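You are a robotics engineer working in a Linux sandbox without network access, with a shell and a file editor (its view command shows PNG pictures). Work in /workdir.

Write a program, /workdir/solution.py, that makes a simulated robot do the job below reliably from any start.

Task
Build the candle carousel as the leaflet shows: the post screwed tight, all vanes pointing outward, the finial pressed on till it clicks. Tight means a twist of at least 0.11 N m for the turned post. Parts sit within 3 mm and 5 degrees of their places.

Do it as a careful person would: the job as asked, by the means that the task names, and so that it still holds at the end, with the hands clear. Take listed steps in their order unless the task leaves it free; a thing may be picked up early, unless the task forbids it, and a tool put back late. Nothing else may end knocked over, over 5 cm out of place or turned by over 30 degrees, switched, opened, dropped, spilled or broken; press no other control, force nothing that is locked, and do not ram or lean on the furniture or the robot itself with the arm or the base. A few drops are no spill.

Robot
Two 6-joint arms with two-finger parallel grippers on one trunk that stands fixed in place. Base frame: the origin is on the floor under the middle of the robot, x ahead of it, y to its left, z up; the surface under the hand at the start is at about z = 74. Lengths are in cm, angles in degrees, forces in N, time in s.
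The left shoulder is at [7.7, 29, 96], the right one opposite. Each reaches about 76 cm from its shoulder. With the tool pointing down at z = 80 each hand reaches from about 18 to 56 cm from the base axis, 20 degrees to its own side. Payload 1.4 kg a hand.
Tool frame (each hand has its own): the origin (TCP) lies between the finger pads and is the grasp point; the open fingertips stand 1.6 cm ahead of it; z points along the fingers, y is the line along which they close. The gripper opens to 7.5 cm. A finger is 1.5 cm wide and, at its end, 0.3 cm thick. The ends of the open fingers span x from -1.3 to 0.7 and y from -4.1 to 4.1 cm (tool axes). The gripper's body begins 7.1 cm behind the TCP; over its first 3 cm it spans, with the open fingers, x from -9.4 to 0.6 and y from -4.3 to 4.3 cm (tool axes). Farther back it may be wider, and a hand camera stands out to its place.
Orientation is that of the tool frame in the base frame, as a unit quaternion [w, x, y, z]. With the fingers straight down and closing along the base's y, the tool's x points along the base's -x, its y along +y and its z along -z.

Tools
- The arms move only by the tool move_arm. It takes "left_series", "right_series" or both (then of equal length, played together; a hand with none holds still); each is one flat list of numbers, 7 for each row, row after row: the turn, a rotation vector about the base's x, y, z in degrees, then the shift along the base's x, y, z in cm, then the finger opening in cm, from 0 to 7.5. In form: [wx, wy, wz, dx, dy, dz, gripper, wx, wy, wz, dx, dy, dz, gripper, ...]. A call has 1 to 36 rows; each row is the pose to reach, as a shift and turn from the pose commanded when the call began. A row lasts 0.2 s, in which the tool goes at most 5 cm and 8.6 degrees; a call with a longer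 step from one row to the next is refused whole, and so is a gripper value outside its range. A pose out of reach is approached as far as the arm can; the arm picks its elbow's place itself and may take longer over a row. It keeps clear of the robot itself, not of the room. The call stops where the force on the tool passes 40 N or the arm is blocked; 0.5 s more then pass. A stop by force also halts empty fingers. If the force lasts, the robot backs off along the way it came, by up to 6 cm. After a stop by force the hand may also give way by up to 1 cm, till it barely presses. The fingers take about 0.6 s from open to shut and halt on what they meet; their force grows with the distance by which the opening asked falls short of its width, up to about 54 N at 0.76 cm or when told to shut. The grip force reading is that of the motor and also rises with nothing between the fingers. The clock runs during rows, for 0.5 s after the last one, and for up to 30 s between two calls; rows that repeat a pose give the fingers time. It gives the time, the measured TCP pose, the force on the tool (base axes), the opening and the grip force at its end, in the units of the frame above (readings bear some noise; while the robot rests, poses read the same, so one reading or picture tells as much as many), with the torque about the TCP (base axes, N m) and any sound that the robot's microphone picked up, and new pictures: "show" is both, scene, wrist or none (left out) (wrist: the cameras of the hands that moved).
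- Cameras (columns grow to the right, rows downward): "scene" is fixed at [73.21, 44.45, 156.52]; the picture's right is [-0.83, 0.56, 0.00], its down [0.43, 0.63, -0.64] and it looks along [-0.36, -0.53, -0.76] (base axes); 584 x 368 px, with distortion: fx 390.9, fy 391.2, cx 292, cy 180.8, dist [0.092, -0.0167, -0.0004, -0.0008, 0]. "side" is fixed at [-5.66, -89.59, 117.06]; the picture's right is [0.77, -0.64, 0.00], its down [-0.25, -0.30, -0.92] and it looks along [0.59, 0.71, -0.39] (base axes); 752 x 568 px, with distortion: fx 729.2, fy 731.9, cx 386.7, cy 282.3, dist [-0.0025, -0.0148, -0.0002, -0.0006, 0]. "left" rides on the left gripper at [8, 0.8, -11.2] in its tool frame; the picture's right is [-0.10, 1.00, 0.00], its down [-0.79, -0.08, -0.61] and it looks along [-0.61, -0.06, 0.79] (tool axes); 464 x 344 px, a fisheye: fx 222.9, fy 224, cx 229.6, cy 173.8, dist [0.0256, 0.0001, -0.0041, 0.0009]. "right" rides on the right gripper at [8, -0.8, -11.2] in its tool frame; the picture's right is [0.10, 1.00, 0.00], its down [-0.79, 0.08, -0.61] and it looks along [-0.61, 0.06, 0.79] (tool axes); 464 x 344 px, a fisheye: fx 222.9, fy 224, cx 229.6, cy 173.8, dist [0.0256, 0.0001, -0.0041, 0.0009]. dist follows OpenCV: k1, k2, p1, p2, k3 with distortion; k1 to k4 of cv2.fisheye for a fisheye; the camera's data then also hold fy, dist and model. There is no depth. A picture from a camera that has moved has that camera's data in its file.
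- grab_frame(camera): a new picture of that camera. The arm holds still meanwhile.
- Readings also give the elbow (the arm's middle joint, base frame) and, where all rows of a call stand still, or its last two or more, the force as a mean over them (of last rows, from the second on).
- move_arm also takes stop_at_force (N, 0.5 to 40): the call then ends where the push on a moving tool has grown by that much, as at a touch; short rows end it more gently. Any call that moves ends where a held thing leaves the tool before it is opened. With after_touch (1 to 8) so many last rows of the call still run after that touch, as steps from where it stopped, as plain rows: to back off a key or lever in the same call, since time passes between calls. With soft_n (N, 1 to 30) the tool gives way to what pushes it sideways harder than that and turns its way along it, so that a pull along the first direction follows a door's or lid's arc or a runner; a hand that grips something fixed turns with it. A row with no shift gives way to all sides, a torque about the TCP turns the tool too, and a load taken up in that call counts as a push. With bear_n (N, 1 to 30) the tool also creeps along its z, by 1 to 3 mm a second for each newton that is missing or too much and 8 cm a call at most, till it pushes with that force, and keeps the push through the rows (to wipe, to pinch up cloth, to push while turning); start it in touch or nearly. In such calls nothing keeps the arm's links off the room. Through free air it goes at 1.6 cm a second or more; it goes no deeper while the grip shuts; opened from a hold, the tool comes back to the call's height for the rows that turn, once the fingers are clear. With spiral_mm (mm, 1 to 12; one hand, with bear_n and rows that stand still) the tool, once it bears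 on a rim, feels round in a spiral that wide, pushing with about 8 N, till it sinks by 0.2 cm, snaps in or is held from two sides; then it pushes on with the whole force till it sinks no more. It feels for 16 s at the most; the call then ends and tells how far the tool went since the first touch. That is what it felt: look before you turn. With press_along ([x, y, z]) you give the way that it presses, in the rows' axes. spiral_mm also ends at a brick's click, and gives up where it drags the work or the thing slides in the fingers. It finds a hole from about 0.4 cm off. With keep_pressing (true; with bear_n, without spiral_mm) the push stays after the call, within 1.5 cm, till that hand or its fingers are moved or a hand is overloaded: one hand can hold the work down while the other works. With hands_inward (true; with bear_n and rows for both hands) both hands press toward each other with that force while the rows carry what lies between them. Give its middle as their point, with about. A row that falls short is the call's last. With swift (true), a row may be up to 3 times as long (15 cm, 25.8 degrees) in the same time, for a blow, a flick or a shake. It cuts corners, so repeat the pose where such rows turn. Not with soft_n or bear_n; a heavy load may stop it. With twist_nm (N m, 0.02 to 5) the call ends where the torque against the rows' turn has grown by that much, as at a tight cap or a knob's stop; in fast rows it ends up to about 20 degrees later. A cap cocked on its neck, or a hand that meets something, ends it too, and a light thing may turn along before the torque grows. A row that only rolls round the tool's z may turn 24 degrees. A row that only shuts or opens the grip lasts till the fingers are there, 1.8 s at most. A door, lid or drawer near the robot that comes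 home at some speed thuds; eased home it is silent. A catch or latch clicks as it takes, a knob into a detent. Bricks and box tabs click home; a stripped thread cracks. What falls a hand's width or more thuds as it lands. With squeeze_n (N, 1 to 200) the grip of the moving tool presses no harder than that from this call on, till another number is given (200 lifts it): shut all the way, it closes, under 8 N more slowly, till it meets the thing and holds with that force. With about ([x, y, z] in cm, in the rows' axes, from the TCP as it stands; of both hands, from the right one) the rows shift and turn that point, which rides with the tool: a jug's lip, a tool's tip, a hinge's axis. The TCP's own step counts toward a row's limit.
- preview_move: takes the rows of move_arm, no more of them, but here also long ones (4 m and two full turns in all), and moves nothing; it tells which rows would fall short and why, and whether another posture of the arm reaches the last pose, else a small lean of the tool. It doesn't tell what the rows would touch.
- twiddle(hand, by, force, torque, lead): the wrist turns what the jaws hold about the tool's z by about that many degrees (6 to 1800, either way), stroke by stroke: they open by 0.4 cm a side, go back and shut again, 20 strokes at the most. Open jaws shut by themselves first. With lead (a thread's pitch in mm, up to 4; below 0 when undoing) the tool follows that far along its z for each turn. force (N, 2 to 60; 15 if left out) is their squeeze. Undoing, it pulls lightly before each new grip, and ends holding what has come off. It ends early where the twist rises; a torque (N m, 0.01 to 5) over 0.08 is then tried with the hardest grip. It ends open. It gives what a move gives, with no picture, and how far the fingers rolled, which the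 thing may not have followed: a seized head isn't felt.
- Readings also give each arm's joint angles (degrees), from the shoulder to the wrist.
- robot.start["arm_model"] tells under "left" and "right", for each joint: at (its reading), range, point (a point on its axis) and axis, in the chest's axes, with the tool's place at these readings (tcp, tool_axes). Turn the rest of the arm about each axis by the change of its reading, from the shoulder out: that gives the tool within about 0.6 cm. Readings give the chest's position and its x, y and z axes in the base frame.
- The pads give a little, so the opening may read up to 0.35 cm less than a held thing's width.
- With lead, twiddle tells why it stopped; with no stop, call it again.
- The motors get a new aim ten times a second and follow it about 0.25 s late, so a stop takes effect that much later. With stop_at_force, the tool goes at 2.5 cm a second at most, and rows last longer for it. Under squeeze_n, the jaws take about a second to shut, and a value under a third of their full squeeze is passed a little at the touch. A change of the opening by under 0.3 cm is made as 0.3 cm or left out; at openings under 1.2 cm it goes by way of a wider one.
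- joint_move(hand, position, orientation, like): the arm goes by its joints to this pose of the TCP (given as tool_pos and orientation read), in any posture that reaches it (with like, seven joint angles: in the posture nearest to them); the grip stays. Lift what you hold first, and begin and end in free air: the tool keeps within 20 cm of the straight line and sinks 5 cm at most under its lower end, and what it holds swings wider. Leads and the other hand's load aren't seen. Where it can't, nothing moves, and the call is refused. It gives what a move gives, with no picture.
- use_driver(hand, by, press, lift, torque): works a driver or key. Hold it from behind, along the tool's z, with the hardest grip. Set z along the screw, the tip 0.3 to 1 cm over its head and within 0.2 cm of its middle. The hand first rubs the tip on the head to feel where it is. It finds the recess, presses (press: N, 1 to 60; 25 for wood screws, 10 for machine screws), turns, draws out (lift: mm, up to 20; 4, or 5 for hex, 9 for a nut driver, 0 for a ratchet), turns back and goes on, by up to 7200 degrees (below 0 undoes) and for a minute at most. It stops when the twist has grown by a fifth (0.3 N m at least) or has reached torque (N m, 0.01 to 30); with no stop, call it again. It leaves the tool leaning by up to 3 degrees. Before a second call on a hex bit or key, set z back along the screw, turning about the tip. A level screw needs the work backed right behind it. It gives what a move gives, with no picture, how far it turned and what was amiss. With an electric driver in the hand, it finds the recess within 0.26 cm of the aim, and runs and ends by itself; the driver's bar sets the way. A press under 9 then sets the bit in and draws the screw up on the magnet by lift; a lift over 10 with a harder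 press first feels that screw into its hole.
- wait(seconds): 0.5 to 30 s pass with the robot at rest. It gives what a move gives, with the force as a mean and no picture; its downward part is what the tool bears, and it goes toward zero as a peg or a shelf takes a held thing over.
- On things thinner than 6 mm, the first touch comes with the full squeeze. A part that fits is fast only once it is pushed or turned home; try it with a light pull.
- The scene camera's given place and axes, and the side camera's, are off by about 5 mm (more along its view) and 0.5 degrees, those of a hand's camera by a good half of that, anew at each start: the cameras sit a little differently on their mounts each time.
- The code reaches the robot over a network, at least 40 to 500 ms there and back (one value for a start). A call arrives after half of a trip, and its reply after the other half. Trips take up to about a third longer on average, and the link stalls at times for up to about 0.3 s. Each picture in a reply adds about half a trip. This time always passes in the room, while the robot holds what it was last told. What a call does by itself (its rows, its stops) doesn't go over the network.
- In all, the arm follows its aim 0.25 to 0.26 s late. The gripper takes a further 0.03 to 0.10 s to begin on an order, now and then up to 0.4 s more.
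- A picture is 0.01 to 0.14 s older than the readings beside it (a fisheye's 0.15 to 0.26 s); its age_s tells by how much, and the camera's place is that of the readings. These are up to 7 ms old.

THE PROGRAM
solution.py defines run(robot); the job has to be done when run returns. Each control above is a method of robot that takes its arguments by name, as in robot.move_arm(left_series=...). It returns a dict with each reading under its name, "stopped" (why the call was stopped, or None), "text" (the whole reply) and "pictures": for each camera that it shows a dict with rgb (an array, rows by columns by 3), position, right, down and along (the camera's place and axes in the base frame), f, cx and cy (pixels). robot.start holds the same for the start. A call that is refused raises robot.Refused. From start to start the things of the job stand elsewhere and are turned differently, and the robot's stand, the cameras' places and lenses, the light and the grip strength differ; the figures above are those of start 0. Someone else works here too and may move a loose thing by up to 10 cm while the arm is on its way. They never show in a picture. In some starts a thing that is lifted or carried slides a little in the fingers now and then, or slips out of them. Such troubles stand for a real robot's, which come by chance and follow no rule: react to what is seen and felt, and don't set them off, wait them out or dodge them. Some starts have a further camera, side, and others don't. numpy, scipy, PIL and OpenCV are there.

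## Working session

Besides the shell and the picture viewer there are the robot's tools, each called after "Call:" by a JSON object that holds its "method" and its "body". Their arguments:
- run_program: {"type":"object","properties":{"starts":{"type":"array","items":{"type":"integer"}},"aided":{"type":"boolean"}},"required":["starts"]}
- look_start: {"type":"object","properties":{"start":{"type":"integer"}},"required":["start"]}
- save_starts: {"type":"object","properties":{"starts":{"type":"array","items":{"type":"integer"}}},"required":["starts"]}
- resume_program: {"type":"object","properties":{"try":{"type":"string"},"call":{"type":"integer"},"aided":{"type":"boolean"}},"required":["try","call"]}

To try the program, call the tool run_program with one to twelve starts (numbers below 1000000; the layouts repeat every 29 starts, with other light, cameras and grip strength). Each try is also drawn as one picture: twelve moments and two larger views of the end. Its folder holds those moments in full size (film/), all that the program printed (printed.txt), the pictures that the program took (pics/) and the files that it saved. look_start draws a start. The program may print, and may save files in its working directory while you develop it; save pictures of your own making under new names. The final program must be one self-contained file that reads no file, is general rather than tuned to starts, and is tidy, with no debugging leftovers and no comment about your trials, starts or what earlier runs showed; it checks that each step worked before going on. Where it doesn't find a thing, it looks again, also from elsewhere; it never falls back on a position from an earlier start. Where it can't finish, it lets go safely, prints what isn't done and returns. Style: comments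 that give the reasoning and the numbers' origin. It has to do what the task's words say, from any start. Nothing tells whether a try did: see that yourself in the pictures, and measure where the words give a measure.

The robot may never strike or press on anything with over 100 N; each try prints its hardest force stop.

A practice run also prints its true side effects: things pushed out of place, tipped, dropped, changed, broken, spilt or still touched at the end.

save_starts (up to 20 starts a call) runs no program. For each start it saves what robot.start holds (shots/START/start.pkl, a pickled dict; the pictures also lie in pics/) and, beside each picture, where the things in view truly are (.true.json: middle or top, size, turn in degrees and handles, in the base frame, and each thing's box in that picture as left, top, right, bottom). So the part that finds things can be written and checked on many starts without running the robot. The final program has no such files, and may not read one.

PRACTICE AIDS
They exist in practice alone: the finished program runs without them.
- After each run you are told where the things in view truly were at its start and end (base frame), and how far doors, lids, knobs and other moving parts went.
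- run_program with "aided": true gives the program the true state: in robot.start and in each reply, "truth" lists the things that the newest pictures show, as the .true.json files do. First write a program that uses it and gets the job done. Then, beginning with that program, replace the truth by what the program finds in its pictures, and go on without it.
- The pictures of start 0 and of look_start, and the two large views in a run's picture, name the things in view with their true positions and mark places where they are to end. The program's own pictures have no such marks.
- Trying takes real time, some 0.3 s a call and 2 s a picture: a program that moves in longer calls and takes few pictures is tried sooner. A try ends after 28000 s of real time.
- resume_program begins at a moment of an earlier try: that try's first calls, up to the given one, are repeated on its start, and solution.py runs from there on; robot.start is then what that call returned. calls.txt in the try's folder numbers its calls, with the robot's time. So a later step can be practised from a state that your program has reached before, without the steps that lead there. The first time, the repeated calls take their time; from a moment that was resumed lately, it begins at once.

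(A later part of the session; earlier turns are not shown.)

```bash
cd /workdir; cat src/40_shapes.py; cat dev/common.py dev/full.py; cat ctx.py
```

```text
# ---------------------------------------------------------------------------------------------
# The parts' shapes. Their sizes were measured by fitting these models to many calibrated pictures.
# ---------------------------------------------------------------------------------------------

SMOOTH, CREASE, RIM = range(3)      # a smooth edge shows only as an outline; a rim is a hole's


class Shape:
    """Edges to look for in pictures, convex solids, and points on the skin."""

    def __init__(self, spacing=0.3):
        self.spacing, self.edges, self.clouds = spacing, [], []

    def edge(self, points, along, face, other_face, sharp):
        self.edges.append(np.hstack(np.broadcast_arrays(points, along, face, other_face)
                                    + (np.full((len(points), 1), sharp),)))

    def ring(self, centre, radius, face, other_face, sharp):
        """A circle round z; its two faces' normals are given as (outward, upward)."""
        out = circle(1, 0, max(12, int(2 * np.pi * radius / self.spacing)), 0.5)
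        self.edge(centre + radius * out, np.cross(UP, out), face[0] * out + face[1] * UP,
                  other_face[0] * out + other_face[1] * UP, sharp)
        return self

    def turned(self, *profile):
        """A body of revolution from its (radius, z) profile, bottom to top."""
        profile = np.array(profile, float)
        rise = np.diff(profile, axis=0)
        face = unit(np.c_[rise[:, 1], -rise[:, 0]])
        for k in range(1, len(rise)):
            self.ring(profile[k, 1] * UP, profile[k, 0], face[k - 1], face[k], int(face[k - 1] @ face[k] < 0.7))
        for k in np.flatnonzero(rise[:, 1] > 0.01):
            count = max(1, int(norm(rise[k]) / self.spacing))
            for part in (np.arange(count) + 0.5) / count:
                self.edge(circle(*(profile[k] + part * rise[k]), 32), circle(*unit(rise[k]), 32),
                          circle(*face[k], 32, -0.5), circle(*face[k], 32, 0.5), SMOOTH)
            self.clouds.append(np.vstack([circle(*profile[k]), circle(*profile[k + 1])]))
        return self

    def prism(self, corners, z0, z1, T=np.eye(4)):
        """A convex outline, counter-clockwise, raised from z0 to z1 and then moved by T."""
        corners = np.c_[corners, np.zeros(len(corners))] @ T[:3, :3].T + T[:3, 3]
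        up, sides = T[:3, 2], np.roll(corners, -1, 0) - corners
        faces, thick = unit(np.cross(sides, up)), z1 - z0 > 0.5
        for k, side in enumerate(sides):
            count = max(2, int(norm(side) / self.spacing))
            line = corners[k] + (np.arange(count)[:, None] + 0.5) / count * side
            self.edge(line + z0 * up, unit(side), faces[k], -up, int(thick))
            self.edge(line + z1 * up, unit(side), faces[k], up, int(thick))
            if thick:
                heights = z0 + (np.arange(4)[:, None] + 0.5) / 4 * (z1 - z0)
                self.edge(corners[k] + heights * up, up, faces[k - 1], faces[k], CREASE)
        self.clouds.append(np.vstack([corners + z0 * up, corners + z1 * up]))
        return self

    def block(self, half_x, half_y, z0, z1, T=np.eye(4)):
        return self.prism([(-half_x, -half_y), (half_x, -half_y), (half_x, half_y), (-half_x, half_y)], z0, z1, T)

    def round_holes(self, poses, radius):
        for T in poses:
            self.ring(T[:3, 3], radius, (0, 1), (-1, 0), RIM)
        return self

    def square_holes(self, poses, half):
        for T in (poses[:, None] @ turn(Z, [0, 90, 180, 270])).reshape(-1, 4, 4):
            self.edge(moved(T, box((half,), (-half / 2, 0, half / 2), (0,))), T[:3, 1], UP, -T[:3, 0], RIM)
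        return self

    def done(self, steel_from=np.inf):
        edges = np.vstack(self.edges)
        self.points, self.along, self.face, self.other_face = np.split(edges[:, :12], 4, axis=1)
        self.sharp = edges[:, 12].astype(int)
        self.solids = Solids.around(*self.clouds)
        _, one_per_cell = np.unique(np.round(self.points / 0.6), axis=0, return_index=True)
        self.skin = spheres(self.points[one_per_cell])
        self.middle = (self.points.min(0) + self.points.max(0)) / 2
        self.size = norm(self.points - self.middle).max()
        halo = self.points + 0.8 * unit(self.face + self.other_face)
        self.halo = spread(halo[self.solids.clearance(spheres(halo)[:, None]) > 0.55], 50)
        self.marks = spread(self.points[self.points[:, 2] < steel_from], 40)     # steel mirrors the mat
        return self


BASE_TOP, STUD_TOP, POST_SHOULDER, POST_TIP = 1.7, 3.0, 14.17, 16.76
HUB_TOP, HUB_BOSS, HUB_PIN, PEG = 1.8, 3.9, 4.75, 1.43
DISH, CUP_FLOOR, CUP_TOP = 1.12, 1.4, 3.25
BASE_HOLES = turn(Z, 45 + 90 * np.arange(4)) @ shift(7.2, 0, BASE_TOP)
HUB_HOLES = turn(Z, 60 * np.arange(6)) @ shift(3.1, 0, HUB_TOP)
DROOP = shift(z=0.1) @ turn(Y, 2.7)     # how a vane rests in its hole
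# A vane's origin is the top of its peg, its x runs along the blade, which is pitched about x.
BLADE = shift(z=0.83) @ turn(X, 31.5)
BLADE_OUTLINE = [(0.69, -0.52), (6.58, -2.07), (7.77, -1.48), (8.27, 0), (7.77, 1.48), (6.58, 2.07), (0.69, 0.52)]
# The bench's origin is the middle of its front edge. Three racks are screwed to it.
BENCH_DEPTH, BENCH_HALF_WIDTH = 66.9, 64.8
RACKS = ((shift(10.8, -28.8), 1.8, 15.0, 2.1), (shift(10.8, 28.8), 2.0, 13.5, 1.5), (shift(19.8, 28.8), 1.8, 13.5, 2.1))
VANE_RACK_HOLES = shift(10.8, -28.8 + 5.2 * (np.arange(6) - 2.5), 2.1)
SOCKET_RACK_HOLES = shift(10.8, 28.8 + 7.2 * (np.arange(4) - 1.5), 1.5)
TAPER_RACK_SEATS = shift(19.81, 28.79 + 7.21 * (np.arange(4) - 1.5), 0.6)
# What must only be kept clear of: the goods along the bench's back, the walls behind and left of
# it, and the leaflet, which leans back on a stand (its origin is the middle of its foot).
WALLS = Solids.around(box((54, 70), (-70, 70), (0, 13)), box((BENCH_DEPTH, 90), (-80, 80), (0, 90)),
                      box((-40, 90), (BENCH_HALF_WIDTH + 3, 90), (0, 90)))
LEAFLET_HALF_WIDTH = 21.2
LEAFLET = Solids.around(np.vstack([box((0, 20.6), (-21.5, 21.5), (0,)), box((16.3,), (-21.5, 21.5), (28,))]))


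def bench_shape():
    shape = Shape(0.7)
    for T, half_x, half_y, height in RACKS:
        shape.block(half_x, half_y, 0, height, T)
    front = box((0,), np.linspace(-60, 60, 100), (0,))
    shape.edge(front, np.eye(3)[Y], UP, unit([0.01, 0, -1]), SMOOTH)
    return shape.square_holes(VANE_RACK_HOLES, 0.54).round_holes(SOCKET_RACK_HOLES, 1.02).done()


SHAPES = {
    "bench": bench_shape(),
    "base": Shape(0.5).turned((0, 0), (9.5, 0), (9.5, BASE_TOP), (0, BASE_TOP))
                      .turned((0.23, BASE_TOP), (0.23, STUD_TOP), (0, STUD_TOP)).round_holes(BASE_HOLES, 0.92).done(1.8),
    "hub": Shape().turned((0, 0), (4.2, 0), (4.2, HUB_TOP), (1.19, HUB_TOP), (1.19, HUB_BOSS), (0.38, HUB_BOSS),
                          (0.38, HUB_PIN), (0, HUB_PIN)).square_holes(HUB_HOLES, 0.54).done(),
    "post": Shape().turned((0, 0), (2.09, 0), (2.09, 1.42), (0.88, 3.01), (1.31, 4.93), (1.32, 11.15), (0.99, 12.33),
                           (1.07, 13.4), (0.23, POST_SHOULDER), (0.22, POST_TIP), (0, POST_TIP)).done(14),
    "vane": Shape().block(0.69, 0.59, 0, 1.72).block(0.47, 0.47, -PEG, 0).prism(BLADE_OUTLINE, -0.1, 0.1, BLADE).done(),
    "socket": Shape().turned((0, 0), (0.85, 0), (0.85, DISH), (1.75, DISH), (1.87, 1.32), (0.88, 1.2), (0.88, 3.05),
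                             (0.93, CUP_TOP), (0, CUP_TOP)).round_holes([shift(z=CUP_TOP)], 0.78).done(),
    "taper": Shape().turned((0, 0), (0.68, 0), (0.68, 5.55), (0.47, 6.4), (0.12, 6.75), (0, 6.75)).done(),
    "finial": Shape().turned((0, 0), (1.05, 0), (1.1, 0.8), (1.14, 1.5), (0.93, 2.3), (0.52, 3.3), (0.06, 4.0),
                             (0, 4.0)).done(),
}
COUNTS = {"base": 1, "hub": 1, "post": 1, "taper": 4, "socket": 4, "finial": 1, "vane": 6}
# How parts come to lie on the bench top, as the pictures show them.
LIES = {"vane": shift(z=0.69) @ turn(Y, -8) @ turn(X, -82.5), "post": shift(z=2.08) @ turn(Y, 95),
        "finial": shift(z=1.45) @ turn(Y, 101), "taper": shift(z=0.68) @ turn(Y, 90)}


# Doubts about a pose: tilts and turn in degrees, shifts in cm. In a grip (tool axes) the pads
# settle one shift and two turns; the rest can slide.
STANDING, LYING = np.array([0.03, 0.03, 8, 0.5, 0.5, 0.004]), np.array([6, 6, 8, 0.5, 0.5, 0.3])
GRIPPED, GAUGED = np.array([0.8, 6, 0.8, 0.25, 0.012, 0.25]), np.array([0.2, 0.3, 0.2, 0.01, 0.005, 0.01])
CARRIED = np.array([0.8, 1, 0.8, 0.05, 0.012, 0.05])    # for the hand's own camera, which sees no depth
SEATED = np.array([0.6, 0.6, 0.6, 0.06, 0.06, 0.06])


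class Thing:
    def __init__(self, kind, pose):
        self.kind, self.shape, self.pose = kind, SHAPES[kind], pose
        self.in_hand = None     # its pose in the tool frame while a hand holds it
        self.host, self.seat = None, None   # what it is fitted to, and its pose in that one's frame
        self.anchor = None      # where a grip, seat or rack should have it; repeated fits can't stray from that
        self.tries = 0          # how often handling it has failed

    @property
    def middle(self):
        return moved(self.pose, self.shape.middle[None])[0]

    @property
    def tilt(self):
        return angle(self.pose[:3, 2], UP)

    @property
    def doubt(self):
        """How far it may be from where it is thought to be, as six spreads (see adjust)."""
        if self.in_hand is not None:       # the finial is round both ways, so the pads don't square it up
            return GRIPPED * ((8, 1, 8, 1, 2, 1) if self.kind == "finial" else 1)
        if self.host or self.anchor is not None:       # the hub is free to spin, and vanes rattle
            return SEATED * {"hub": (2, 2, 12, 1, 1, 1), "vane": (3, 3, 3, 2, 2, 2)}.get(self.kind, (2, 2, 2, 1.5, 1.5, 1))
        return STANDING if self.tilt < 1 and abs(self.pose[2, 3] - TABLE) < 0.1 else LYING

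    def other_guesses(self):
        """Where else it may have got to, each as a list of (thing, attribute, value)."""
        if self.in_hand is not None:        # swung about the pads' middle, or slid between them
            slid = [shift(x, 0, 1 + z) @ turn(Y, swing) @ shift(z=-1) @ self.in_hand for swing in (0, 12, -12, 25, -25)
                    for x, z in ((0, 0), (0.5, 0), (-0.5, 0), (0, 0.5), (0, 1.0))]
            return [[(self, "in_hand", T), (self, "anchor", T)] for T in slid]
        if self.host:
            return [[(hub, "seat", hub.seat @ turn(Z, spin))] for hub in self.line() if hub.kind == "hub"
                    for spin in (3, -3, 7, -7, 12, -12, 18, -18, 26, -26)]
        middle = shift(*self.middle)
        return [[(self, "pose", shift(x, y) @ middle @ turn(Z, yaw) @ inverse(middle) @ self.pose)]
                for x, y, yaw in zip(*grid((-1, 0, 1), (-1, 0, 1), (-12, 12))) if self.anchor is None]

    def solids(self):
        return self.shape.solids.at(self.pose)

    def line(self):
        """Itself, what it is fitted to, and so on down."""
        return [self] + (self.host.line() if self.host else [])


class Bench(Thing):
    leaflet = None      # its pose in the bench's frame

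    def furniture(self):
        return Solids.join([WALLS, LEAFLET.at(self.leaflet)]).at(self.pose)

    def height_of(self, thing):
        """How high a thing's lowest point is over the bench top; what hangs over the edge doesn't count."""
        points = moved(inverse(self.pose) @ thing.pose, thing.shape.points)
        return points[points[:, 0] > 0, 2].min(initial=np.inf)


def carry_along(things):
    """Let fitted parts follow their hosts."""
    for thing in sorted(things, key=lambda t: len(t.line())):
        if thing.host:
            thing.pose = thing.host.pose @ thing.seat


import pickle, time, sys, os
np.set_printoptions(precision=2, suppress=True, linewidth=170)
class Tap:
    def __init__(s, robot): s.r, s.start, s.n, s.Refused, s.log, s.truth = robot, robot.start, 0, robot.Refused, [], robot.start.get('truth')
    def __getattr__(s, k):
        f = getattr(s.r, k)
        def g(**kw):
            r = f(**kw); s.n += 1; s.truth = r.get('truth') or s.truth
            s.log.append((s.n, k, kw, {a: b for a, b in r.items() if a not in ('pictures', 'truth')}))
            return r
        return g
class Pk(pickle.Pickler):
    def persistent_id(s, o):
        if isinstance(o, Tap): return 'robot'
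        if isinstance(o, Shape): return 'S' + [k for k, v in SHAPES.items() if v is o][0]
        if isinstance(o, type) and o.__name__ in ('Arm', 'View', 'Thing', 'Bench', 'Solids', 'Survey', 'Job', 'Hands', 'Fitter', 'Cell', 'Grasps') : return 'C' + o.__name__
class Un(pickle.Unpickler):
    robot = None
    def persistent_load(s, k): return s.robot if k == 'robot' else SHAPES[k[1:]] if k[0] == 'S' else globals()[k[1:]]
def dump(o, fn):
    with open(fn, 'wb') as f: Pk(f).dump(o)
def undump(fn, robot=None):
    u = Un(open(fn, 'rb')); u.robot = robot; return u.load()
def overlay(view, things, z=2, col=(0, 255, 0)):
    im = cv2.resize(view.image, None, fx=z, fy=z, interpolation=cv2.INTER_CUBIC); im = (255 * (im / 255.) ** .8).astype(np.uint8)
    scene = Solids.join(t.solids() for t in things)
    for t in things:
        for p in view.outline(t, scene)[1]: cv2.circle(im, (int((p[0] + .5) * z * 16 - 8), int((p[1] + .5) * z * 16 - 8)), 14, col, -1, cv2.LINE_AA, 4)
    return im
def sheet(ims, cols, fn='/workdir/v/a.png'):
    ims = list(ims)
    while len(ims) % cols: ims.append(ims[0] * 0)
    cv2.imwrite(fn, np.vstack([np.hstack(ims[j:j + cols]) for j in range(0, len(ims), cols)])[..., ::-1])
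def crop(view, t, things, cm=3.5, size=300, draw=True, point=None):
    P = moved(inverse(view.pose), (t.middle if point is None else point)[None]); u, v = view.project(P)[0]; h = cm * view.focal[0] / norm(P[0]); z = size / (2 * h)
    M = np.array([[z, 0, size / 2 - z * u], [0, z, size / 2 - z * v]]); im = cv2.warpAffine(view.image, M, (size, size), flags=cv2.INTER_CUBIC)
    im = (255 * (im / 255.) ** .75).astype(np.uint8); scene = Solids.join(o.solids() for o in things)
    for o in (things if draw == 'all' else [t] if draw else []):
        for p in view.outline(o, scene)[1]:
            q = M @ np.r_[p, 1]
            if 0 <= q[0] < size and 0 <= q[1] < size: cv2.circle(im, (int(q[0] * 16), int(q[1] * 16)), 18, (0, 255, 0), -1, cv2.LINE_AA, 4)
    return im

T0 = time.time()
class Trace:
    robot = None; f = None
    def __call__(s, *a):
        line = ' '.join(str(x) for x in a).replace('array', '').replace('np.float64', '')
        if s.robot is None: return print(line)
        s.f = s.f or open('trace.txt', 'w')
        s.f.write(f'[{s.robot.n} {time.time() - T0:.0f}s] {line}\n'); s.f.flush()
trace = Trace()
View.fix = np.eye(4)

def save(c, name):
    c.calls = c.robot.n; c.log = c.robot.log; dump(c, name + '.pkl'); trace('SAVED', name, c.calls)
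def resume(robot, fn):
    robot = Tap(robot); trace.robot = robot; c = undump('/workdir/runs/' + fn + '.pkl', robot); robot.n = c.calls; c.note(robot.start); return c
def said(r, *skip):
    known = ('time', 'left_', 'right_', 'chest', 'left joints', 'right joints', 'taken', 'stops so far')
    return ' | '.join(l for l in r['text'].split('\n') if not l.startswith(known) and 'truth' not in l[:8])[:400]
SHOTS = []; DUMP = False
def shot(c, t, cm=3.0, point=None):
    for v in c.views: SHOTS.append(crop(v, t, c.things(), cm, 260, 'all', point))
    os.makedirs('shots', exist_ok=True); sheet(SHOTS[-len(c.views):], len(c.views), 'shots/%d.jpg' % c.robot.n); del SHOTS[:]
    if DUMP:
        r = c.robot; log = getattr(c, 'log', None); c.log = None; os.makedirs('m', exist_ok=True); dump(c, 'm/%d.pkl' % r.n); c.log = log
Arm.strain = np.zeros(6)
Thing.host = Thing.seat = None
def probe(c,part,host,seats,entry,tip,pushes,deeper=0.,dip=.5):
    arm=c.fetch(part,host.pose@seats,entry+1.3); save(c,'got')
    seat,eyes=c.present(arm,host,seats,entry,tip)
    def state(tag,r):
        trace(tag,numbers(inverse(host.pose@seat)@part.pose),r[arm.name+'_ft_force'],arm.gap,said(r))
    at=lambda h: host.pose@seat@shift(z=h)@inverse(part.in_hand)
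    for attempt in range(4):
        r=c.glide(arm,at(entry-dip),0.15,learn=False); state('dip',r)
        c.expect(eyes,{t:t.doubt/4 for t in [part]+host.line()},(5,3,2,2)); state('seen',r); shot(c,part,3,moved(part.pose,tip[None])[0])
        if (inverse(host.pose@seat)@part.pose)[2,3]<entry-.2: break
        c.glide(arm,at(entry+.3),0.2); c.line_up(arm,eyes,host,seat,entry+.25,tip)
    else: raise Failed('no entry')
    for push in pushes:
        if np.hypot(*(inverse(host.pose@seat)@part.pose)[:2,3])>.5: raise Failed('slipped')
        r=c.glide(arm,at(-deeper if not push else min(0,(inverse(host.pose@seat)@part.pose)[2,3])),0.15,learn=False,push=push); state(push,r)
    r=c.glide(arm,arm.pose,learn=False); state('relax',r)
    c.let_go(arm,GRASPS[part.kind].opening[arm.grasp])
    c.expect(eyes,{part:LYING/3,**{t:t.doubt/4 for t in host.line()}},(5,3,2,2)); state('seen',r); shot(c,part,3,moved(part.pose,tip[None])[0])
    part.host,part.seat=host,inverse(host.pose)@part.pose
    return seat
Thing.anchor = None
def upgrade(c):
    for a in c.arms:
        if a.lead[1,1]>1.0: a.lead=np.array([-FRICTION,FRICTION])
    for t in c.parts:
        if t.kind=='taper' and t.host is None and t.in_hand is None:
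            S=c.bench.pose@TAPER_RACK_SEATS; t.pose=t.anchor=S[np.argmin(norm(S[:,:3,3]-t.pose[:3,3]))]
        if t.host and t.anchor is None and t.kind!='hub':
            if t.kind=='socket': t.seat=frame(t.seat[:3,0],UP,(BASE_HOLES@shift(z=-DISH))[np.argmin(norm(BASE_HOLES[:,:3,3]-t.seat[:3,3])),:3,3])
            t.anchor=t.seat
    carry_along(c.parts)
Arm.trail = np.zeros((0, 6))
Arm.grasp_spoilt = Arm.adrift = False; Cell.clicked = False
import traceback
def save_step(c):
    save_step.k = getattr(save_step, 'k', 0) + 1
    v = c.views; c.views = v[-2:]; c.calls = c.robot.n; c.log = []; dump(c, 's%d.pkl' % c.calls); c.views = v
    trace('STEP', c.calls, 'cpu %.0f' % time.process_time(), 'fitted', sum(t.host is not None for t in c.parts))
def trace_failure(c, e):
    trace('FAILURE', repr(e), ' < '.join(f.name for f in traceback.extract_tb(e.__traceback__)[::-1]))
    if not isinstance(e, Failed): trace(traceback.format_exc())
    c.calls = c.robot.n; c.log = c.robot.log[-60:]; v = getattr(c, 'views', []); c.views = v[-6:]; dump(c, 'f%d.pkl' % c.calls); c.views = v
def finish(c):
    try:
        failure = c.work(); c.stand_clear(); trace('END', failure, 'cpu %.0f' % time.process_time()); print('END', failure, 'calls', c.robot.n, 'cpu %.0f' % time.process_time())
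    except Exception as e:
        trace_failure(c, e); print('CRASH', traceback.format_exc()[-600:])
    c.log = c.robot.log; c.views = c.views[-6:]; dump(c, 'end.pkl')
Thing.leaflet = None; Thing.furniture = Bench.furniture
Thing.height_of = Bench.height_of; Thing.leaflet = shift(42, -22)
def run(robot):
    robot = Tap(robot); trace.robot = robot
    finish(Job(robot))
import sys,re
# ctx.py RUN_startS call before after [width]
for a in sys.argv[1:]:
    run,call,b,af,*w=a.split(':'); L=open(f'runs/{run}/trace.txt').read().split('\n')
    ks=[i for i,l in enumerate(L) if (m:=re.match(r'\[(\d+) ',l)) and int(m[1])<=int(call)]; k=ks[-1]
    print('==',run)
    for l in L[max(0,k-int(b)):k+int(af)+1]: print(re.sub(r' +',' ',re.sub(r' \d+s\]',']',l))[:int(w[0]) if w else 150])
```

```bash
cd /workdir; python ctx.py 036_start7:914:45:45:170; ls runs/036_start7 | head -80 | tr '\n' ' '
```

```text
== 036_start7
[837] STEP 837 cpu 161 fitted 10
[837] pick vane right 66 0 [ 48.1 -31.4 75.5] 10
[839] look vane 0.88 [-0.08 -0.04 0.1 ]
[841] look vane 0.9 [ 0. -0.02 0.03]
[847] closed 1.4 1.3 [-0.61 0.48 0.48 0.1 0.02 -0.01]
[849] look vane 0.93 [-0.08 -0.06 0. ]
[849] put vane [ 53.4 -28.6 74.7] 83
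[851] look vane 0.92 [0.21 0.03 0.12]
[853] down [-0.11 0.16 0.47 -0.13 -0.13 0.07]
[857] look vane 0.88 [-0.06 0.16 0.01]
[857] pick vane right 64 0 [ 49.7 -28.3 75.3] 24
[859] look vane 0.91 [-0.02 -0.01 0.13]
[861] look vane 0.93 [0.06 0. 0.03]
[867] closed 3.1 1.3 [ 0.53 -0.02 0.03 -0.13 -0.14 0.32]
[869] look vane 0.89 [0.03 0.14 0.03]
[872] watch [-2.55 9.63 6.32]
[874] look vane 0.64 [ 0.24 0.03 -0.08] hub 0.83 [ 0.01 -0.01 0.07] post 0.8 [-0.01 -0.1 0.02] base 0.98 [-0.01 -0.02 0. ]
[874] off [ 0.09 -0.02 2.43] [-0.3 -1.22 -0.66] grip [-0.4 0.65 0.57 0.09 -0. 0.23]
[877] trim 0.5470293069508141
[879] look vane 0.67 [-0.04 -0.03 -0.02] hub 0.81 [ 0. -0.04 -0.01] post 0.79 [ 0. -0.05 -0.02] base 0.96 [ 0.01 -0.04 0. ]
[879] off [-0.05 0.01 1.69] [0.18 0.09 0.03] grip [ 0.05 -0.17 -0.02 -0. 0. 0. ]
[882] look vane 0.66 [-0.02 0.01 0.06] hub 0.79 [ 0.01 -0.03 0.03] post 0.8 [-0.02 -0.02 0.02] base 0.95 [-0.02 -0. 0. ]
[882] off [ 0.11 -0.03 1.25] [ 0.39 -1.68 -0.66] grip [-0. -0.04 -0.01 0. 0. -0. ]
[882] dip vane False False
[885] look vane 0.65 [-0.06 -0.02 -0.06] hub 0.84 [-0.04 0.03 -0.04] post 0.78 [ 0.02 0. -0.04] base 0.98 [0.01 0. 0. ]
[885] off [-0.04 -0.15 2.66] [-0.77 1.53 0.68] grip [-0.14 0.59 -0.12 -0.02 0. 0.02]
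[889] trim 0.6990195029274898
[891] look vane 0.65 [ 0.13 -0.02 0.03] hub 0.78 [0.03 0. 0.01] post 0.8 [0.01 0.01 0.01] base 0.95 [0.02 0.01 0. ]
[891] off [0.12 0.06 1.85] [ 0.38 -0.27 -0.39] grip [ 0.14 -0.19 -0.06 -0. -0. -0. ]
[894] trim 3.623694369183047
[896] look vane 0.65 [-0. -0.08 -0.01] hub 0.77 [ 0. -0.01 -0. ] post 0.77 [ 0.01 0.01 -0.01] base 0.95 [-0.01 0.01 0. ]
[896] off [-0.13 -0.08 1.82] [ 0.25 -0.43 0.36] grip [ 0.17 -0.24 -0.08 -0. -0. -0. ]
[899] trim 1.5038893069106627
[901] look vane 0.62 [ 0.02 0.03 -0. ] hub 0.78 [-0. -0.01 -0.01] post 0.79 [-0.01 -0.01 0. ] base 0.96 [-0. -0.01 0. ]
[901] off [-0.02 0.12 1.82] [ 0.53 0.13 -0.51] grip [ 0.13 -0.19 -0.09 -0. 0. -0. ]
[902] trim 0.8614840024620884
[904] look vane 0.68 [-0.06 -0.01 -0.06] hub 0.78 [-0.01 0. -0. ] post 0.8 [ 0. -0.01 -0. ] base 0.96 [ 0. -0.01 0. ]
[904] off [-0.04 -0.07 1.61] [-0.03 -0.12 -0.21] grip [ 0.17 -0.27 -0.12 -0. 0. -0. ]
[907] look vane 0.65 [-0.02 0.05 0.08] hub 0.76 [-0.02 -0.02 0.04] post 0.8 [-0.02 -0.02 -0. ] base 0.96 [-0.02 -0.02 0. ]
[907] off [0.07 0.16 1.22] [ 1.73 -2.28 -0.02] grip [ 0.23 -0.1 -0.16 -0. 0. -0. ]
[907] dip vane False True
[909] sink 3 [ 1.53 -0.38 0.85 0.04 0.35 0.99] [-4.9, -5.4, 14.0] 
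[914] guessed vane 0.47 180 172
[914] look hub 0.82 [ 0.02 0.01 -0.04] post 0.77 [ 0.03 -0.06 -0.07] base 0.94 [ 0.03 0.07 -0. ] vane 0.47 [0.13 0.38 0.73]
[914] left [-6.05 5.22 1.34 -0.05 -0.1 0.67]
[914] FAILURE Failed("the vane doesn't sit in its place") leave < fit < step < work
[926] inspect [('base', (0.89)), ('hub', (0.76)), ('taper', (0.77)), ('taper', (0.73)), ('taper', (0.75)), ('socket', (0.75)), ('socket', (0.75)), ('socket', (0.77)), ('p
[926] STEP 926 cpu 171 fitted 10
[926] pick vane right 65 0 [43.6 -7.9 92.3] 64
[928] look vane 0.8 [ 0.13 -0.12 0.21]
[930] look vane 0.77 [-0.04 -0.03 -0.02]
[933] closed 0.3 1.3 [ 0.14 -0.06 0.06 -0.18 -0.04 0.11]
[935] look vane 0.62 [-0.08 0.1 0.04]
[935] put vane [ 53.4 -26. 74.7] 83
[938] look vane 0.59 [0.17 0.27 0.34]
[940] down [-0.11 0.08 0.32 0.01 -0.36 0.08]
[944] look vane 0.7 [ 0.42 -0.09 0.01]
[944] STEP 944 cpu 174 fitted 10
[944] pick vane right 66 0 [ 48.5 -64.7 75.3] 8
[946] look vane 0.88 [-0. -0.09 0.04]
[948] look vane 0.85 [0.01 0. 0.02]
[953] closed 0.3 1.3 [-0.32 0.17 0.23 0.09 -0.15 -0.23]
[955] look vane 0.84 [-0.23 -0.05 0.14]
[955] put vane [ 53.1 -32.9 74.7] 83
[957] look vane 0.83 [0.1 0.03 0.09]
[959] down [-0.13 0.24 0.5 -0.17 0.1 0. ]
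[963] look vane 0.92 [0.1 0.12 0.02]
[963] pick vane right 64 0 [ 49.9 -31.4 75.2] 25
[965] look vane 0.93 [ 0.01 -0.02 0.12]
[967] look vane 0.91 [0.02 0.01 0.02]
[973] closed 0.7 1.3 [ 0.14 -0.56 -0.63 0.05 0.13 -0.05]
[975] look vane 0.93 [-0.04 0.04 0.03]
[977] watch [-5.61 11.3 2.24]
[979] guessed hub 0.1 87 90
[979] look vane 0.64 [ 0.2 -0.02 -0.06] hub 0.1 [ 0.09 -0.21 0.02] post 0.73 [ 0.04 0.32 -0.01] base 0.87 [0.05 0.01 0. ]
[979] FAILURE Lost('the hub is not where it was') expect < measure < enter < fit < step < work
[988] guessed hub 0.12 483 486
[988] guessed hub 0.15 485 488
[988] inspect [('base', (0.91)), ('hub', (0.15)), ('taper', (0.89)), ('taper', (0.82)), ('taper', (0.72)), ('socket', (0.77)), ('socket', (0.71)), ('socket', (0.7)), ('po
[996] found 1 [('hub', ([ 58.1, -25.7, 76.1]), 143)] missing [] [[56.0, -24.0, 76.0], [55.0, 11.0, 77.0], [55.0, 12.0, 76.0]]
[996] STEP 996 cpu 195 fitted 9
[996] put vane [ 51.5 -46.7 74.7] 83
[999] look vane 0.88 [0.15 0.07 0.15]
[1001] down [-0.44 0.37 0.58 -0.31 -0.05 -0.01]
[1005] look vane 0.91 [0.01 0.07 0.03]
[1005] FAILURE Blocked('no way was found to take the hub') choose < fetch < fit < step < work
[1017] inspect [('base', (0.89)), ('taper', (0.88)), ('taper', (0.86)), ('taper', (0.84)), ('socket', (0.73)), ('socket', (0.7)), ('socket', (0.7)), ('post', (0.75)), ('s
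[1017] STEP 1017 cpu 199 fitted 9
[1017] STEP 1017 cpu 199 fitted 9
[1017] FAILURE Blocked('no way was found to take the hub') choose < fetch < fit < step < work
[1030] inspect [('base', (0.9)), ('taper', (0.87)), ('taper', (0.81)), ('taper', (0.86)), ('socket', (0.71)), ('socket', (0.73)), ('socket', (0.69)), ('post', (0.72)), ('
calls.txt end.pkl f1005.pkl f1017.pkl f1030.pkl f1042.pkl f1054.pkl f1066.pkl f1079.pkl f158.pkl f219.pkl f563.pkl f60.pkl f646.pkl f706.pkl f725.pkl f914.pkl f979.pkl film film.png pics printed.txt s1017.pkl s1030.pkl s1042.pkl s1054.pkl s1066.pkl s1079.pkl s111.pkl s128.pkl s147.pkl s169.pkl s218.pkl s310.pkl s316.pkl s349.pkl s383.pkl s411.pkl s459.pkl s48.pkl s487.pkl s552.pkl s586.pkl s655.pkl s715.pkl s723.pkl s738.pkl s76.pkl s808.pkl s837.pkl s926.pkl s94.pkl s944.pkl s996.pkl shots solution.py trace.txt 
```

```bash
cd /workdir; cat sh.py; ls runs/036_start7/shots | sort -n | tr '\n' ' '; python sh.py 036_start7:896:980; ls runs/036_start7/film runs/036_start7/pics | tail -30 | tr '\n' ' '
```

```text
import cv2,sys,os,numpy as np
ims=[]
for a in sys.argv[1:]:
    run,lo,hi,*st=a.split(':'); d=f'runs/{run}/shots'; ns=[n for n in sorted(int(f[:-4]) for f in os.listdir(d)) if int(lo)<=n<=int(hi)][::int(st[0]) if st else 1]
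    for n in ns:
        im=cv2.imread(f'{d}/{n}.jpg'); o=np.zeros((260,520,3),np.uint8); o[:,:im.shape[1]]=im[:,:520]; cv2.putText(o,f'{run[9:]}:{n}',(2,14),0,.5,(0,255,255),1); ims.append(o)
while len(ims)%3: ims.append(ims[0]*0)
cv2.imwrite('v/a.png',np.vstack([np.hstack(ims[i:i+3]) for i in range(0,len(ims),3)]))
204.jpg 208.jpg 211.jpg 218.jpg 330.jpg 334.jpg 338.jpg 343.jpg 349.jpg 367.jpg 372.jpg 377.jpg 383.jpg 397.jpg 400.jpg 405.jpg 411.jpg 445.jpg 448.jpg 453.jpg 459.jpg 473.jpg 476.jpg 481.jpg 487.jpg 501.jpg 504.jpg 507.jpg 512.jpg 515.jpg 518.jpg 523.jpg 526.jpg 530.jpg 535.jpg 538.jpg 541.jpg 546.jpg 552.jpg 571.jpg 575.jpg 580.jpg 586.jpg 600.jpg 603.jpg 608.jpg 611.jpg 614.jpg 619.jpg 622.jpg 625.jpg 630.jpg 633.jpg 636.jpg 640.jpg 645.jpg 660.jpg 663.jpg 667.jpg 672.jpg 675.jpg 678.jpg 683.jpg 686.jpg 689.jpg 694.jpg 697.jpg 700.jpg 705.jpg 725.jpg 769.jpg 774.jpg 779.jpg 782.jpg 785.jpg 790.jpg 793.jpg 797.jpg 802.jpg 808.jpg 823.jpg 827.jpg 830.jpg 837.jpg 874.jpg 879.jpg 882.jpg 885.jpg 891.jpg 896.jpg 901.jpg 904.jpg 907.jpg 914.jpg 979.jpg 966_left.json 966_left.png 967_right.json 967_right.png 969_left.json 969_left.png 970_right.json 970_right.png 976_left.json 976_left.png 977_right.json 977_right.png 979_left.json 979_left.png 981_right.json 981_right.png 983_left.json 983_left.png 985_right.json 985_right.png 987_left.json 987_left.png 989_right.json 989_right.png 991_right.json 991_right.png 993_right.json 993_right.png 999_right.json 999_right.png 
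```

View /workdir/v/a.png

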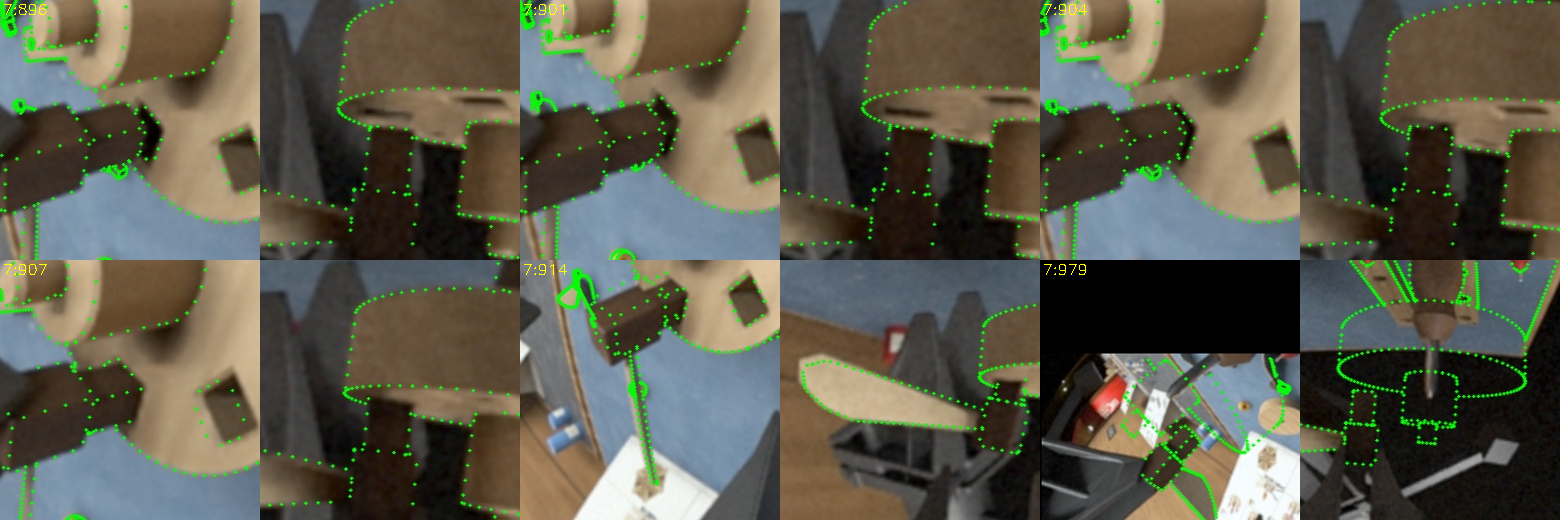

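```bash
cd /workdir; python ctx.py 036_start9:951:8:6:260 036_start9:1018:22:22:200; grep -h "STOP" runs/03[36]_start*/trace.txt | sed 's/.*\] //' | cut -c1-200 | sort | uniq -c | sort -rn | head -30
```

```text
== 036_start9
[941] off [-0.07 -0.06 1.18] [0.04 0.25 1.36] grip [ 0. 0.12 -0.05 0. 0. 0.01]
[944] look finial 0.7 [-0.01 0.02 0.01] hub 0.79 [0.02 0.02 0.03] post 0.65 [ 0.08 -0.04 0. ] base 0.85 [0.03 0.02 0. ] vane 0.74 [-0.02 -0. 0. ] vane 0.73 [-0. 0.02 0.06] vane 0.78 [ 0.02 -0.05 0.01] vane 0.75 [-0.01 0. 0.01] vane 0.8 [ 0.02 -0. 0.01] vane 0.
[944] off [0.02 0.05 0.41] [ 0.56 0.42 -0.31] grip [ 0.01 0.18 -0.07 0.01 0. 0.01]
[944] dip finial False True
[946] sink 3 [ 0.21 -0.56 0.35 0.09 0.13 0.03] [-1.9, 1.7, 7.8] 
[947] sink 9 [ 0.12 0.32 0.28 -0.07 0.12 -0.19] [-3.2, -6.2, 9.3] 
[948] STOP [ 65.15 16.65 125.15 5.39 138.3 32.53] [ 65.71 11.4 120.15 -4.33 144.19 33.32] right hand out of reach, approached as far as the arm can: row 3 (row 3: the arm would meet the robot's body; short by 1.0 cm and 2.0 degrees) | heard: snap
[951] STOP [ 71.28 6.91 119.8 6.26 148.02 40.66] [ 65.67 12.49 120.96 -4.34 143.49 33.17] right hand out of reach, approached as far as the arm can: row 1 (row 1: the arm would meet the robot's body; short by 1.7 cm and 2.0 degrees)
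[951] FAILURE Stopped('the right arm was stopped: out of reach') send < follow < glide < let_go < leave < fit < step < work
[955] STEP 955 cpu 151 fitted 16
[968] guessed taper 0.0 172 190
[968] guessed taper 0.0 200 194
[968] inspect [('base', (0.13)), ('hub', (0.21)), ('post', (0.22)), ('taper', (0.52)), ('taper', (0.0)), ('taper', (0.02)), ('taper', (0.05)), ('socket', (0.13)), ('socket', (0.13)), ('socket', (0.58)), ('vane', (0.23)), ('vane', (0.31)), ('vane', (0.29)), ('v
[986] found 0 [] missing ['base'] [[40.0, 1.0, 75.0], [40.0, 1.0, 75.0], [40.0, 1.0, 75.0]]
[986] found 1 [('base', ([40.4, 1.4, 75.5]), 0)] missing [] []
== 036_start9
[947] sink 9 [ 0.12 0.32 0.28 -0.07 0.12 -0.19] [-3.2, -6.2, 9.3] 
[948] STOP [ 65.15 16.65 125.15 5.39 138.3 32.53] [ 65.71 11.4 120.15 -4.33 144.19 33.32] right hand out of reach, approached as far as the arm can: row 3 (row 3: the arm would meet the robot's body; 
[951] STOP [ 71.28 6.91 119.8 6.26 148.02 40.66] [ 65.67 12.49 120.96 -4.34 143.49 33.17] right hand out of reach, approached as far as the arm can: row 1 (row 1: the arm would meet the robot's body; 
[951] FAILURE Stopped('the right arm was stopped: out of reach') send < follow < glide < let_go < leave < fit < step < work
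[955] STEP 955 cpu 151 fitted 16
[968] guessed taper 0.0 172 190
[968] guessed taper 0.0 200 194
[968] inspect [('base', (0.13)), ('hub', (0.21)), ('post', (0.22)), ('taper', (0.52)), ('taper', (0.0)), ('taper', (0.02)), ('taper', (0.05)), ('socket', (0.13)), ('socket', (0.13)), ('socket', (0.58)
[986] found 0 [] missing ['base'] [[40.0, 1.0, 75.0], [40.0, 1.0, 75.0], [40.0, 1.0, 75.0]]
[986] found 1 [('base', ([40.4, 1.4, 75.5]), 0)] missing [] []
[993] FAILURE Failed('the right arm fell short of its goal') travel < viewpoint < sweep < inspect < step < work
[995] STEP 995 cpu 190 fitted 16
[1007] guessed vane 0.2 530 608
[1007] guessed vane 0.34 761 791
[1007] inspect [('hub', (0.59)), ('post', (0.81)), ('taper', (0.86)), ('taper', (0.89)), ('taper', (0.86)), ('taper', (0.75)), ('socket', (0.73)), ('socket', (0.8)), ('socket', (0.73)), ('vane', (0.72
[1007] STEP 1007 cpu 217 fitted 16
[1007] pick finial left 4 0 [34.8 3.1 95.4] 31
[1011] guessed finial 0.12 5 21
[1011] look finial 0.49 [ 0.71 -1.04 0.22]
[1013] guessed finial 0.23 9 18
[1013] look finial 0.47 [ 1.16 0.44 -0.21]
[1016] closed 0.4 0.0 [ 0.14 -0.05 -0.09 0.01 -0.06 -0.01]
[1018] FAILURE Lost('the finial is not where it was') pick < fetch < fit < step < work
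[1034] found 0 [] missing ['finial'] [[37.0, -9.0, 75.0], [48.0, 5.0, 77.0], [49.0, 5.0, 78.0]]
[1034] found 0 [] missing ['finial'] [[37.0, -9.0, 75.0], [48.0, 6.0, 78.0], [36.0, 23.0, 77.0]]
[1034] found 0 [] missing ['finial'] [[36.0, 21.0, 76.0], [37.0, -9.0, 75.0], [37.0, 22.0, 77.0]]
[1062] found 0 [] missing ['finial'] [[43.0, 46.0, 77.0], [45.0, 46.0, 77.0], [44.0, 45.0, 77.0]]
[1062] found 0 [] missing ['finial'] [[45.0, 46.0, 77.0], [45.0, 46.0, 77.0], [44.0, 45.0, 77.0]]
[1062] found 0 [] missing ['finial'] [[44.0, 46.0, 77.0], [43.0, 44.0, 77.0], [45.0, 45.0, 77.0]]
[1076] found 0 [] missing ['finial'] [[35.0, 68.0, 75.0], [34.0, 68.0, 75.0], [35.0, 34.0, 78.0]]
[1076] found 0 [] missing ['finial'] [[27.0, 66.0, 76.0], [35.0, 68.0, 75.0], [36.0, 35.0, 77.0]]
[1076] found 0 [] missing ['finial'] [[27.0, 65.0, 76.0], [35.0, 68.0, 75.0], [36.0, 36.0, 77.0]]
[1090] found 0 [] missing ['finial'] [[33.0, 6.0, 78.0], [33.0, 6.0, 79.0], [33.0, 6.0, 77.0]]
[1090] found 0 [] missing ['finial'] [[33.0, 5.0, 77.0]]
[1090] found 0 [] missing ['finial'] [[32.0, 5.0, 76.0], [33.0, 6.0, 77.0], [33.0, 5.0, 77.0]]
[1120] found 0 [] missing ['finial'] [[47.0, 7.0, 77.0], [47.0, 6.0, 77.0], [47.0, 7.0, 79.0]]
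[1120] found 0 [] missing ['finial'] [[48.0, 7.0, 77.0], [47.0, 7.0, 78.0], [47.0, 7.0, 78.0]]
[1120] found 0 [] missing ['finial'] [[46.0, 7.0, 78.0], [47.0, 8.0, 79.0], [47.0, 7.0, 78.0]]
[1138] found 0 [] missing ['finial'] [[29.0, 27.0, 75.0], [29.0, 25.0, 75.0], [28.0, 26.0, 75.0]]
[1138] found 0 [] missing ['finial'] [[29.0, 26.0, 75.0], [29.0, 25.0, 75.0], [28.0, 27.0, 75.0]]
[1138] found 0 [] missing ['finial'] [[29.0, 26.0, 75.0], [28.0, 27.0, 75.0], [29.0, 25.0, 75.0]]
[1138] FAILURE Failed('not found: finial') recover < step < work
[1154] found 0 [] missing ['finial'] [[38.0, 10.0, 78.0], [39.0, 11.0, 78.0], [38.0, 9.0, 78.0]]
[1154] found 0 [] missing ['finial'] [[38.0, 10.0, 78.0], [36.0, -9.0, 77.0], [38.0, 10.0, 78.0]]
[1154] found 0 [] missing ['finial'] [[47.0, 8.0, 76.0], [38.0, 10.0, 78.0], [39.0, 11.0, 78.0]]
      7 right hand out of reach, approached as far as the arm can: row 1 (row 1: the arm can't take that pose from this posture; short by 0.0 cm and 3.0 degrees)
      5 left hand out of reach, approached as far as the arm can: row 1 (row 1: the arm would meet the robot's body; short by 3.8 cm and 2.0 degrees)
      2 stopped in row 7 (left hand): the force on the tool passed its limit at 50 N (the readings are from after the stop); the commanded pose is now the measured one
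      2 stopped in row 7 (left hand): the force on the tool passed its limit at 48 N (the readings are from after the stop); the commanded pose is now the measured one
      2 stopped in row 6 (left hand): the force on the tool passed its limit at 49 N (the readings are from after the stop); the commanded pose is now the measured one
      1 stopped in row 9 (left hand): the held thing left the tool; the commanded pose is now the measured one
      1 stopped in row 8 (left hand): the force on the tool passed its limit at 59 N (the readings are from after the stop); the commanded pose is now the measured one
      1 stopped in row 8 (left hand): the force on the tool passed its limit at 48 N (the readings are from after the stop); the commanded pose is now the measured one
      1 stopped in row 7 (left hand): the force on the tool passed its limit at 61 N (the readings are from after the stop); the commanded pose is now the measured one
      1 stopped in row 7 (left hand): the force on the tool passed its limit at 49 N (the readings are from after the stop); the commanded pose is now the measured one
      1 stopped in row 6 (right hand): the force on the tool passed its limit at 62 N (the readings are from after the stop); the commanded pose is now the measured one
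      1 stopped in row 6 (right hand): the force on the tool passed its limit at 57 N (the readings are from after the stop); the commanded pose is now the measured one
      1 stopped in row 6 (left hand): the force on the tool passed its limit at 52 N (the readings are from after the stop); the commanded pose is now the measured one
      1 stopped in row 6 (left hand): the force on the tool passed its limit at 44 N (the readings are from after the stop); the commanded pose is now the measured one
      1 stopped in row 5 (right hand): the force on the tool passed its limit at 51 N (the readings are from after the stop); the commanded pose is now the measured one
      1 stopped in row 5 (right hand): the force on the tool passed its limit at 50 N (the readings are from after the stop); the commanded pose is now the measured one
      1 stopped in row 5 (left hand): the force on the tool passed its limit at 57 N (the readings are from after the stop); the commanded pose is now the measured one
      1 stopped in row 4 (right hand): the held thing left the tool; the commanded pose is now the measured one
      1 stopped in row 4 (right hand): the force on the tool passed its limit at 72 N (the readings are from after the stop); the commanded pose is now the measured one
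      1 stopped in row 4 (right hand): the force on the tool passed its limit at 60 N (the readings are from after the stop); the commanded pose is now the measured one
      1 stopped in row 4 (left hand): the force on the tool passed its limit at 61 N (the readings are from after the stop); the commanded pose is now the measured one
      1 stopped in row 3 (right hand): the force on the tool passed its limit at 80 N (the readings are from after the stop); the commanded pose is now the measured one
      1 stopped in row 3 (right hand): the force on the tool passed its limit at 57 N (the readings are from after the stop); the commanded pose is now the measured one
      1 stopped in row 3 (left hand): the force on the tool passed its limit at 51 N (the readings are from after the stop); the commanded pose is now the measured one
      1 stopped in row 3 (left hand): the force on the tool passed its limit at 47 N (the readings are from after the stop); the commanded pose is now the measured one
      1 stopped in row 20 (left hand): the held thing left the tool; the commanded pose is now the measured one
      1 stopped in row 18 (left hand): the held thing left the tool; the commanded pose is now the measured one
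      1 stopped in row 10 (left hand): the force on the tool passed its limit at 43 N (the readings are from after the stop); the commanded pose is now the measured one
      1 stopped in row 1 (left hand): the held thing left the tool; the commanded pose is now the measured one
      1 right hand out of reach, approached as far as the arm can: row 9 (row 9: joint 4 at its end (1 is at the shoulder); short by 0.5 cm and 2.0 degrees)
```

```bash
cd /workdir; tail -30 runs/036_start9/printed.txt | cut -c1-200; cat truth.py; cat tlog.py; cat t68.py
```

```text
Setback: the taper doesn't sit in its place
Setback: the right arm was stopped: out of reach
Setback: the right arm fell short of its goal
Setback: the finial is not where it was
Setback: not found: finial
Setback: not found: finial
Setback: not found: finial
Setback: not found: finial
Setback: not found: finial
Setback: not found: finial
Setback: not found: finial
END not found: finial calls 1865 cpu 754
import json,glob,pickle
def things(s):
    out=[]
    for f in sorted(glob.glob(f'shots/{s}/pics/*.true.json')):
        for t in json.load(open(f))['things']:
            if not any(o['name']==t['name'] and o['centre']==t['centre'] for o in out): out.append(t)
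    return sorted(out,key=lambda t:t['name'])
def start(s): return pickle.load(open(f'shots/{s}/start.pkl','rb'))
from lab import *
c=undump(f'runs/{sys.argv[1]}.pkl'); a,b=int(sys.argv[2]),int(sys.argv[3])
for n,k,kw,r in c.log:
    for h in ('left','right'):
        if a<=n<=b and k=='move_arm' and h+'_series' in kw: print(n,h[0],len(kw[h+'_series'])//7,np.array(kw[h+'_series'][-7:]),r[h+'_tool_pos'],r[h+'_ft_force'],r[h+'_finger_gap'],r[h+'_grasp_force'],r['stopped'] or '',said(r)[:100] if len(sys.argv)>4 else '')
from t10 import *
ims=[]
for a in sys.argv[1:]:
    s,x,y,r=a.split(','); s=int(s); c=undump(f'v/det{s}.pkl')
    p=np.r_[float(x),float(y),75.5] if x!='post' else c.the('post').middle
    t=Thing('finial',shift(*p)); vs=telling_views(c.views,t,Solids.around(),6); print(s,p,c.bench.pose[:2,3])
    row=[crop(v,c.bench,c.things(),float(r),230,'all',p) for v in vs]; ims+=row+[row[0]*0]*(6-len(row))
sheet(ims,6)
```

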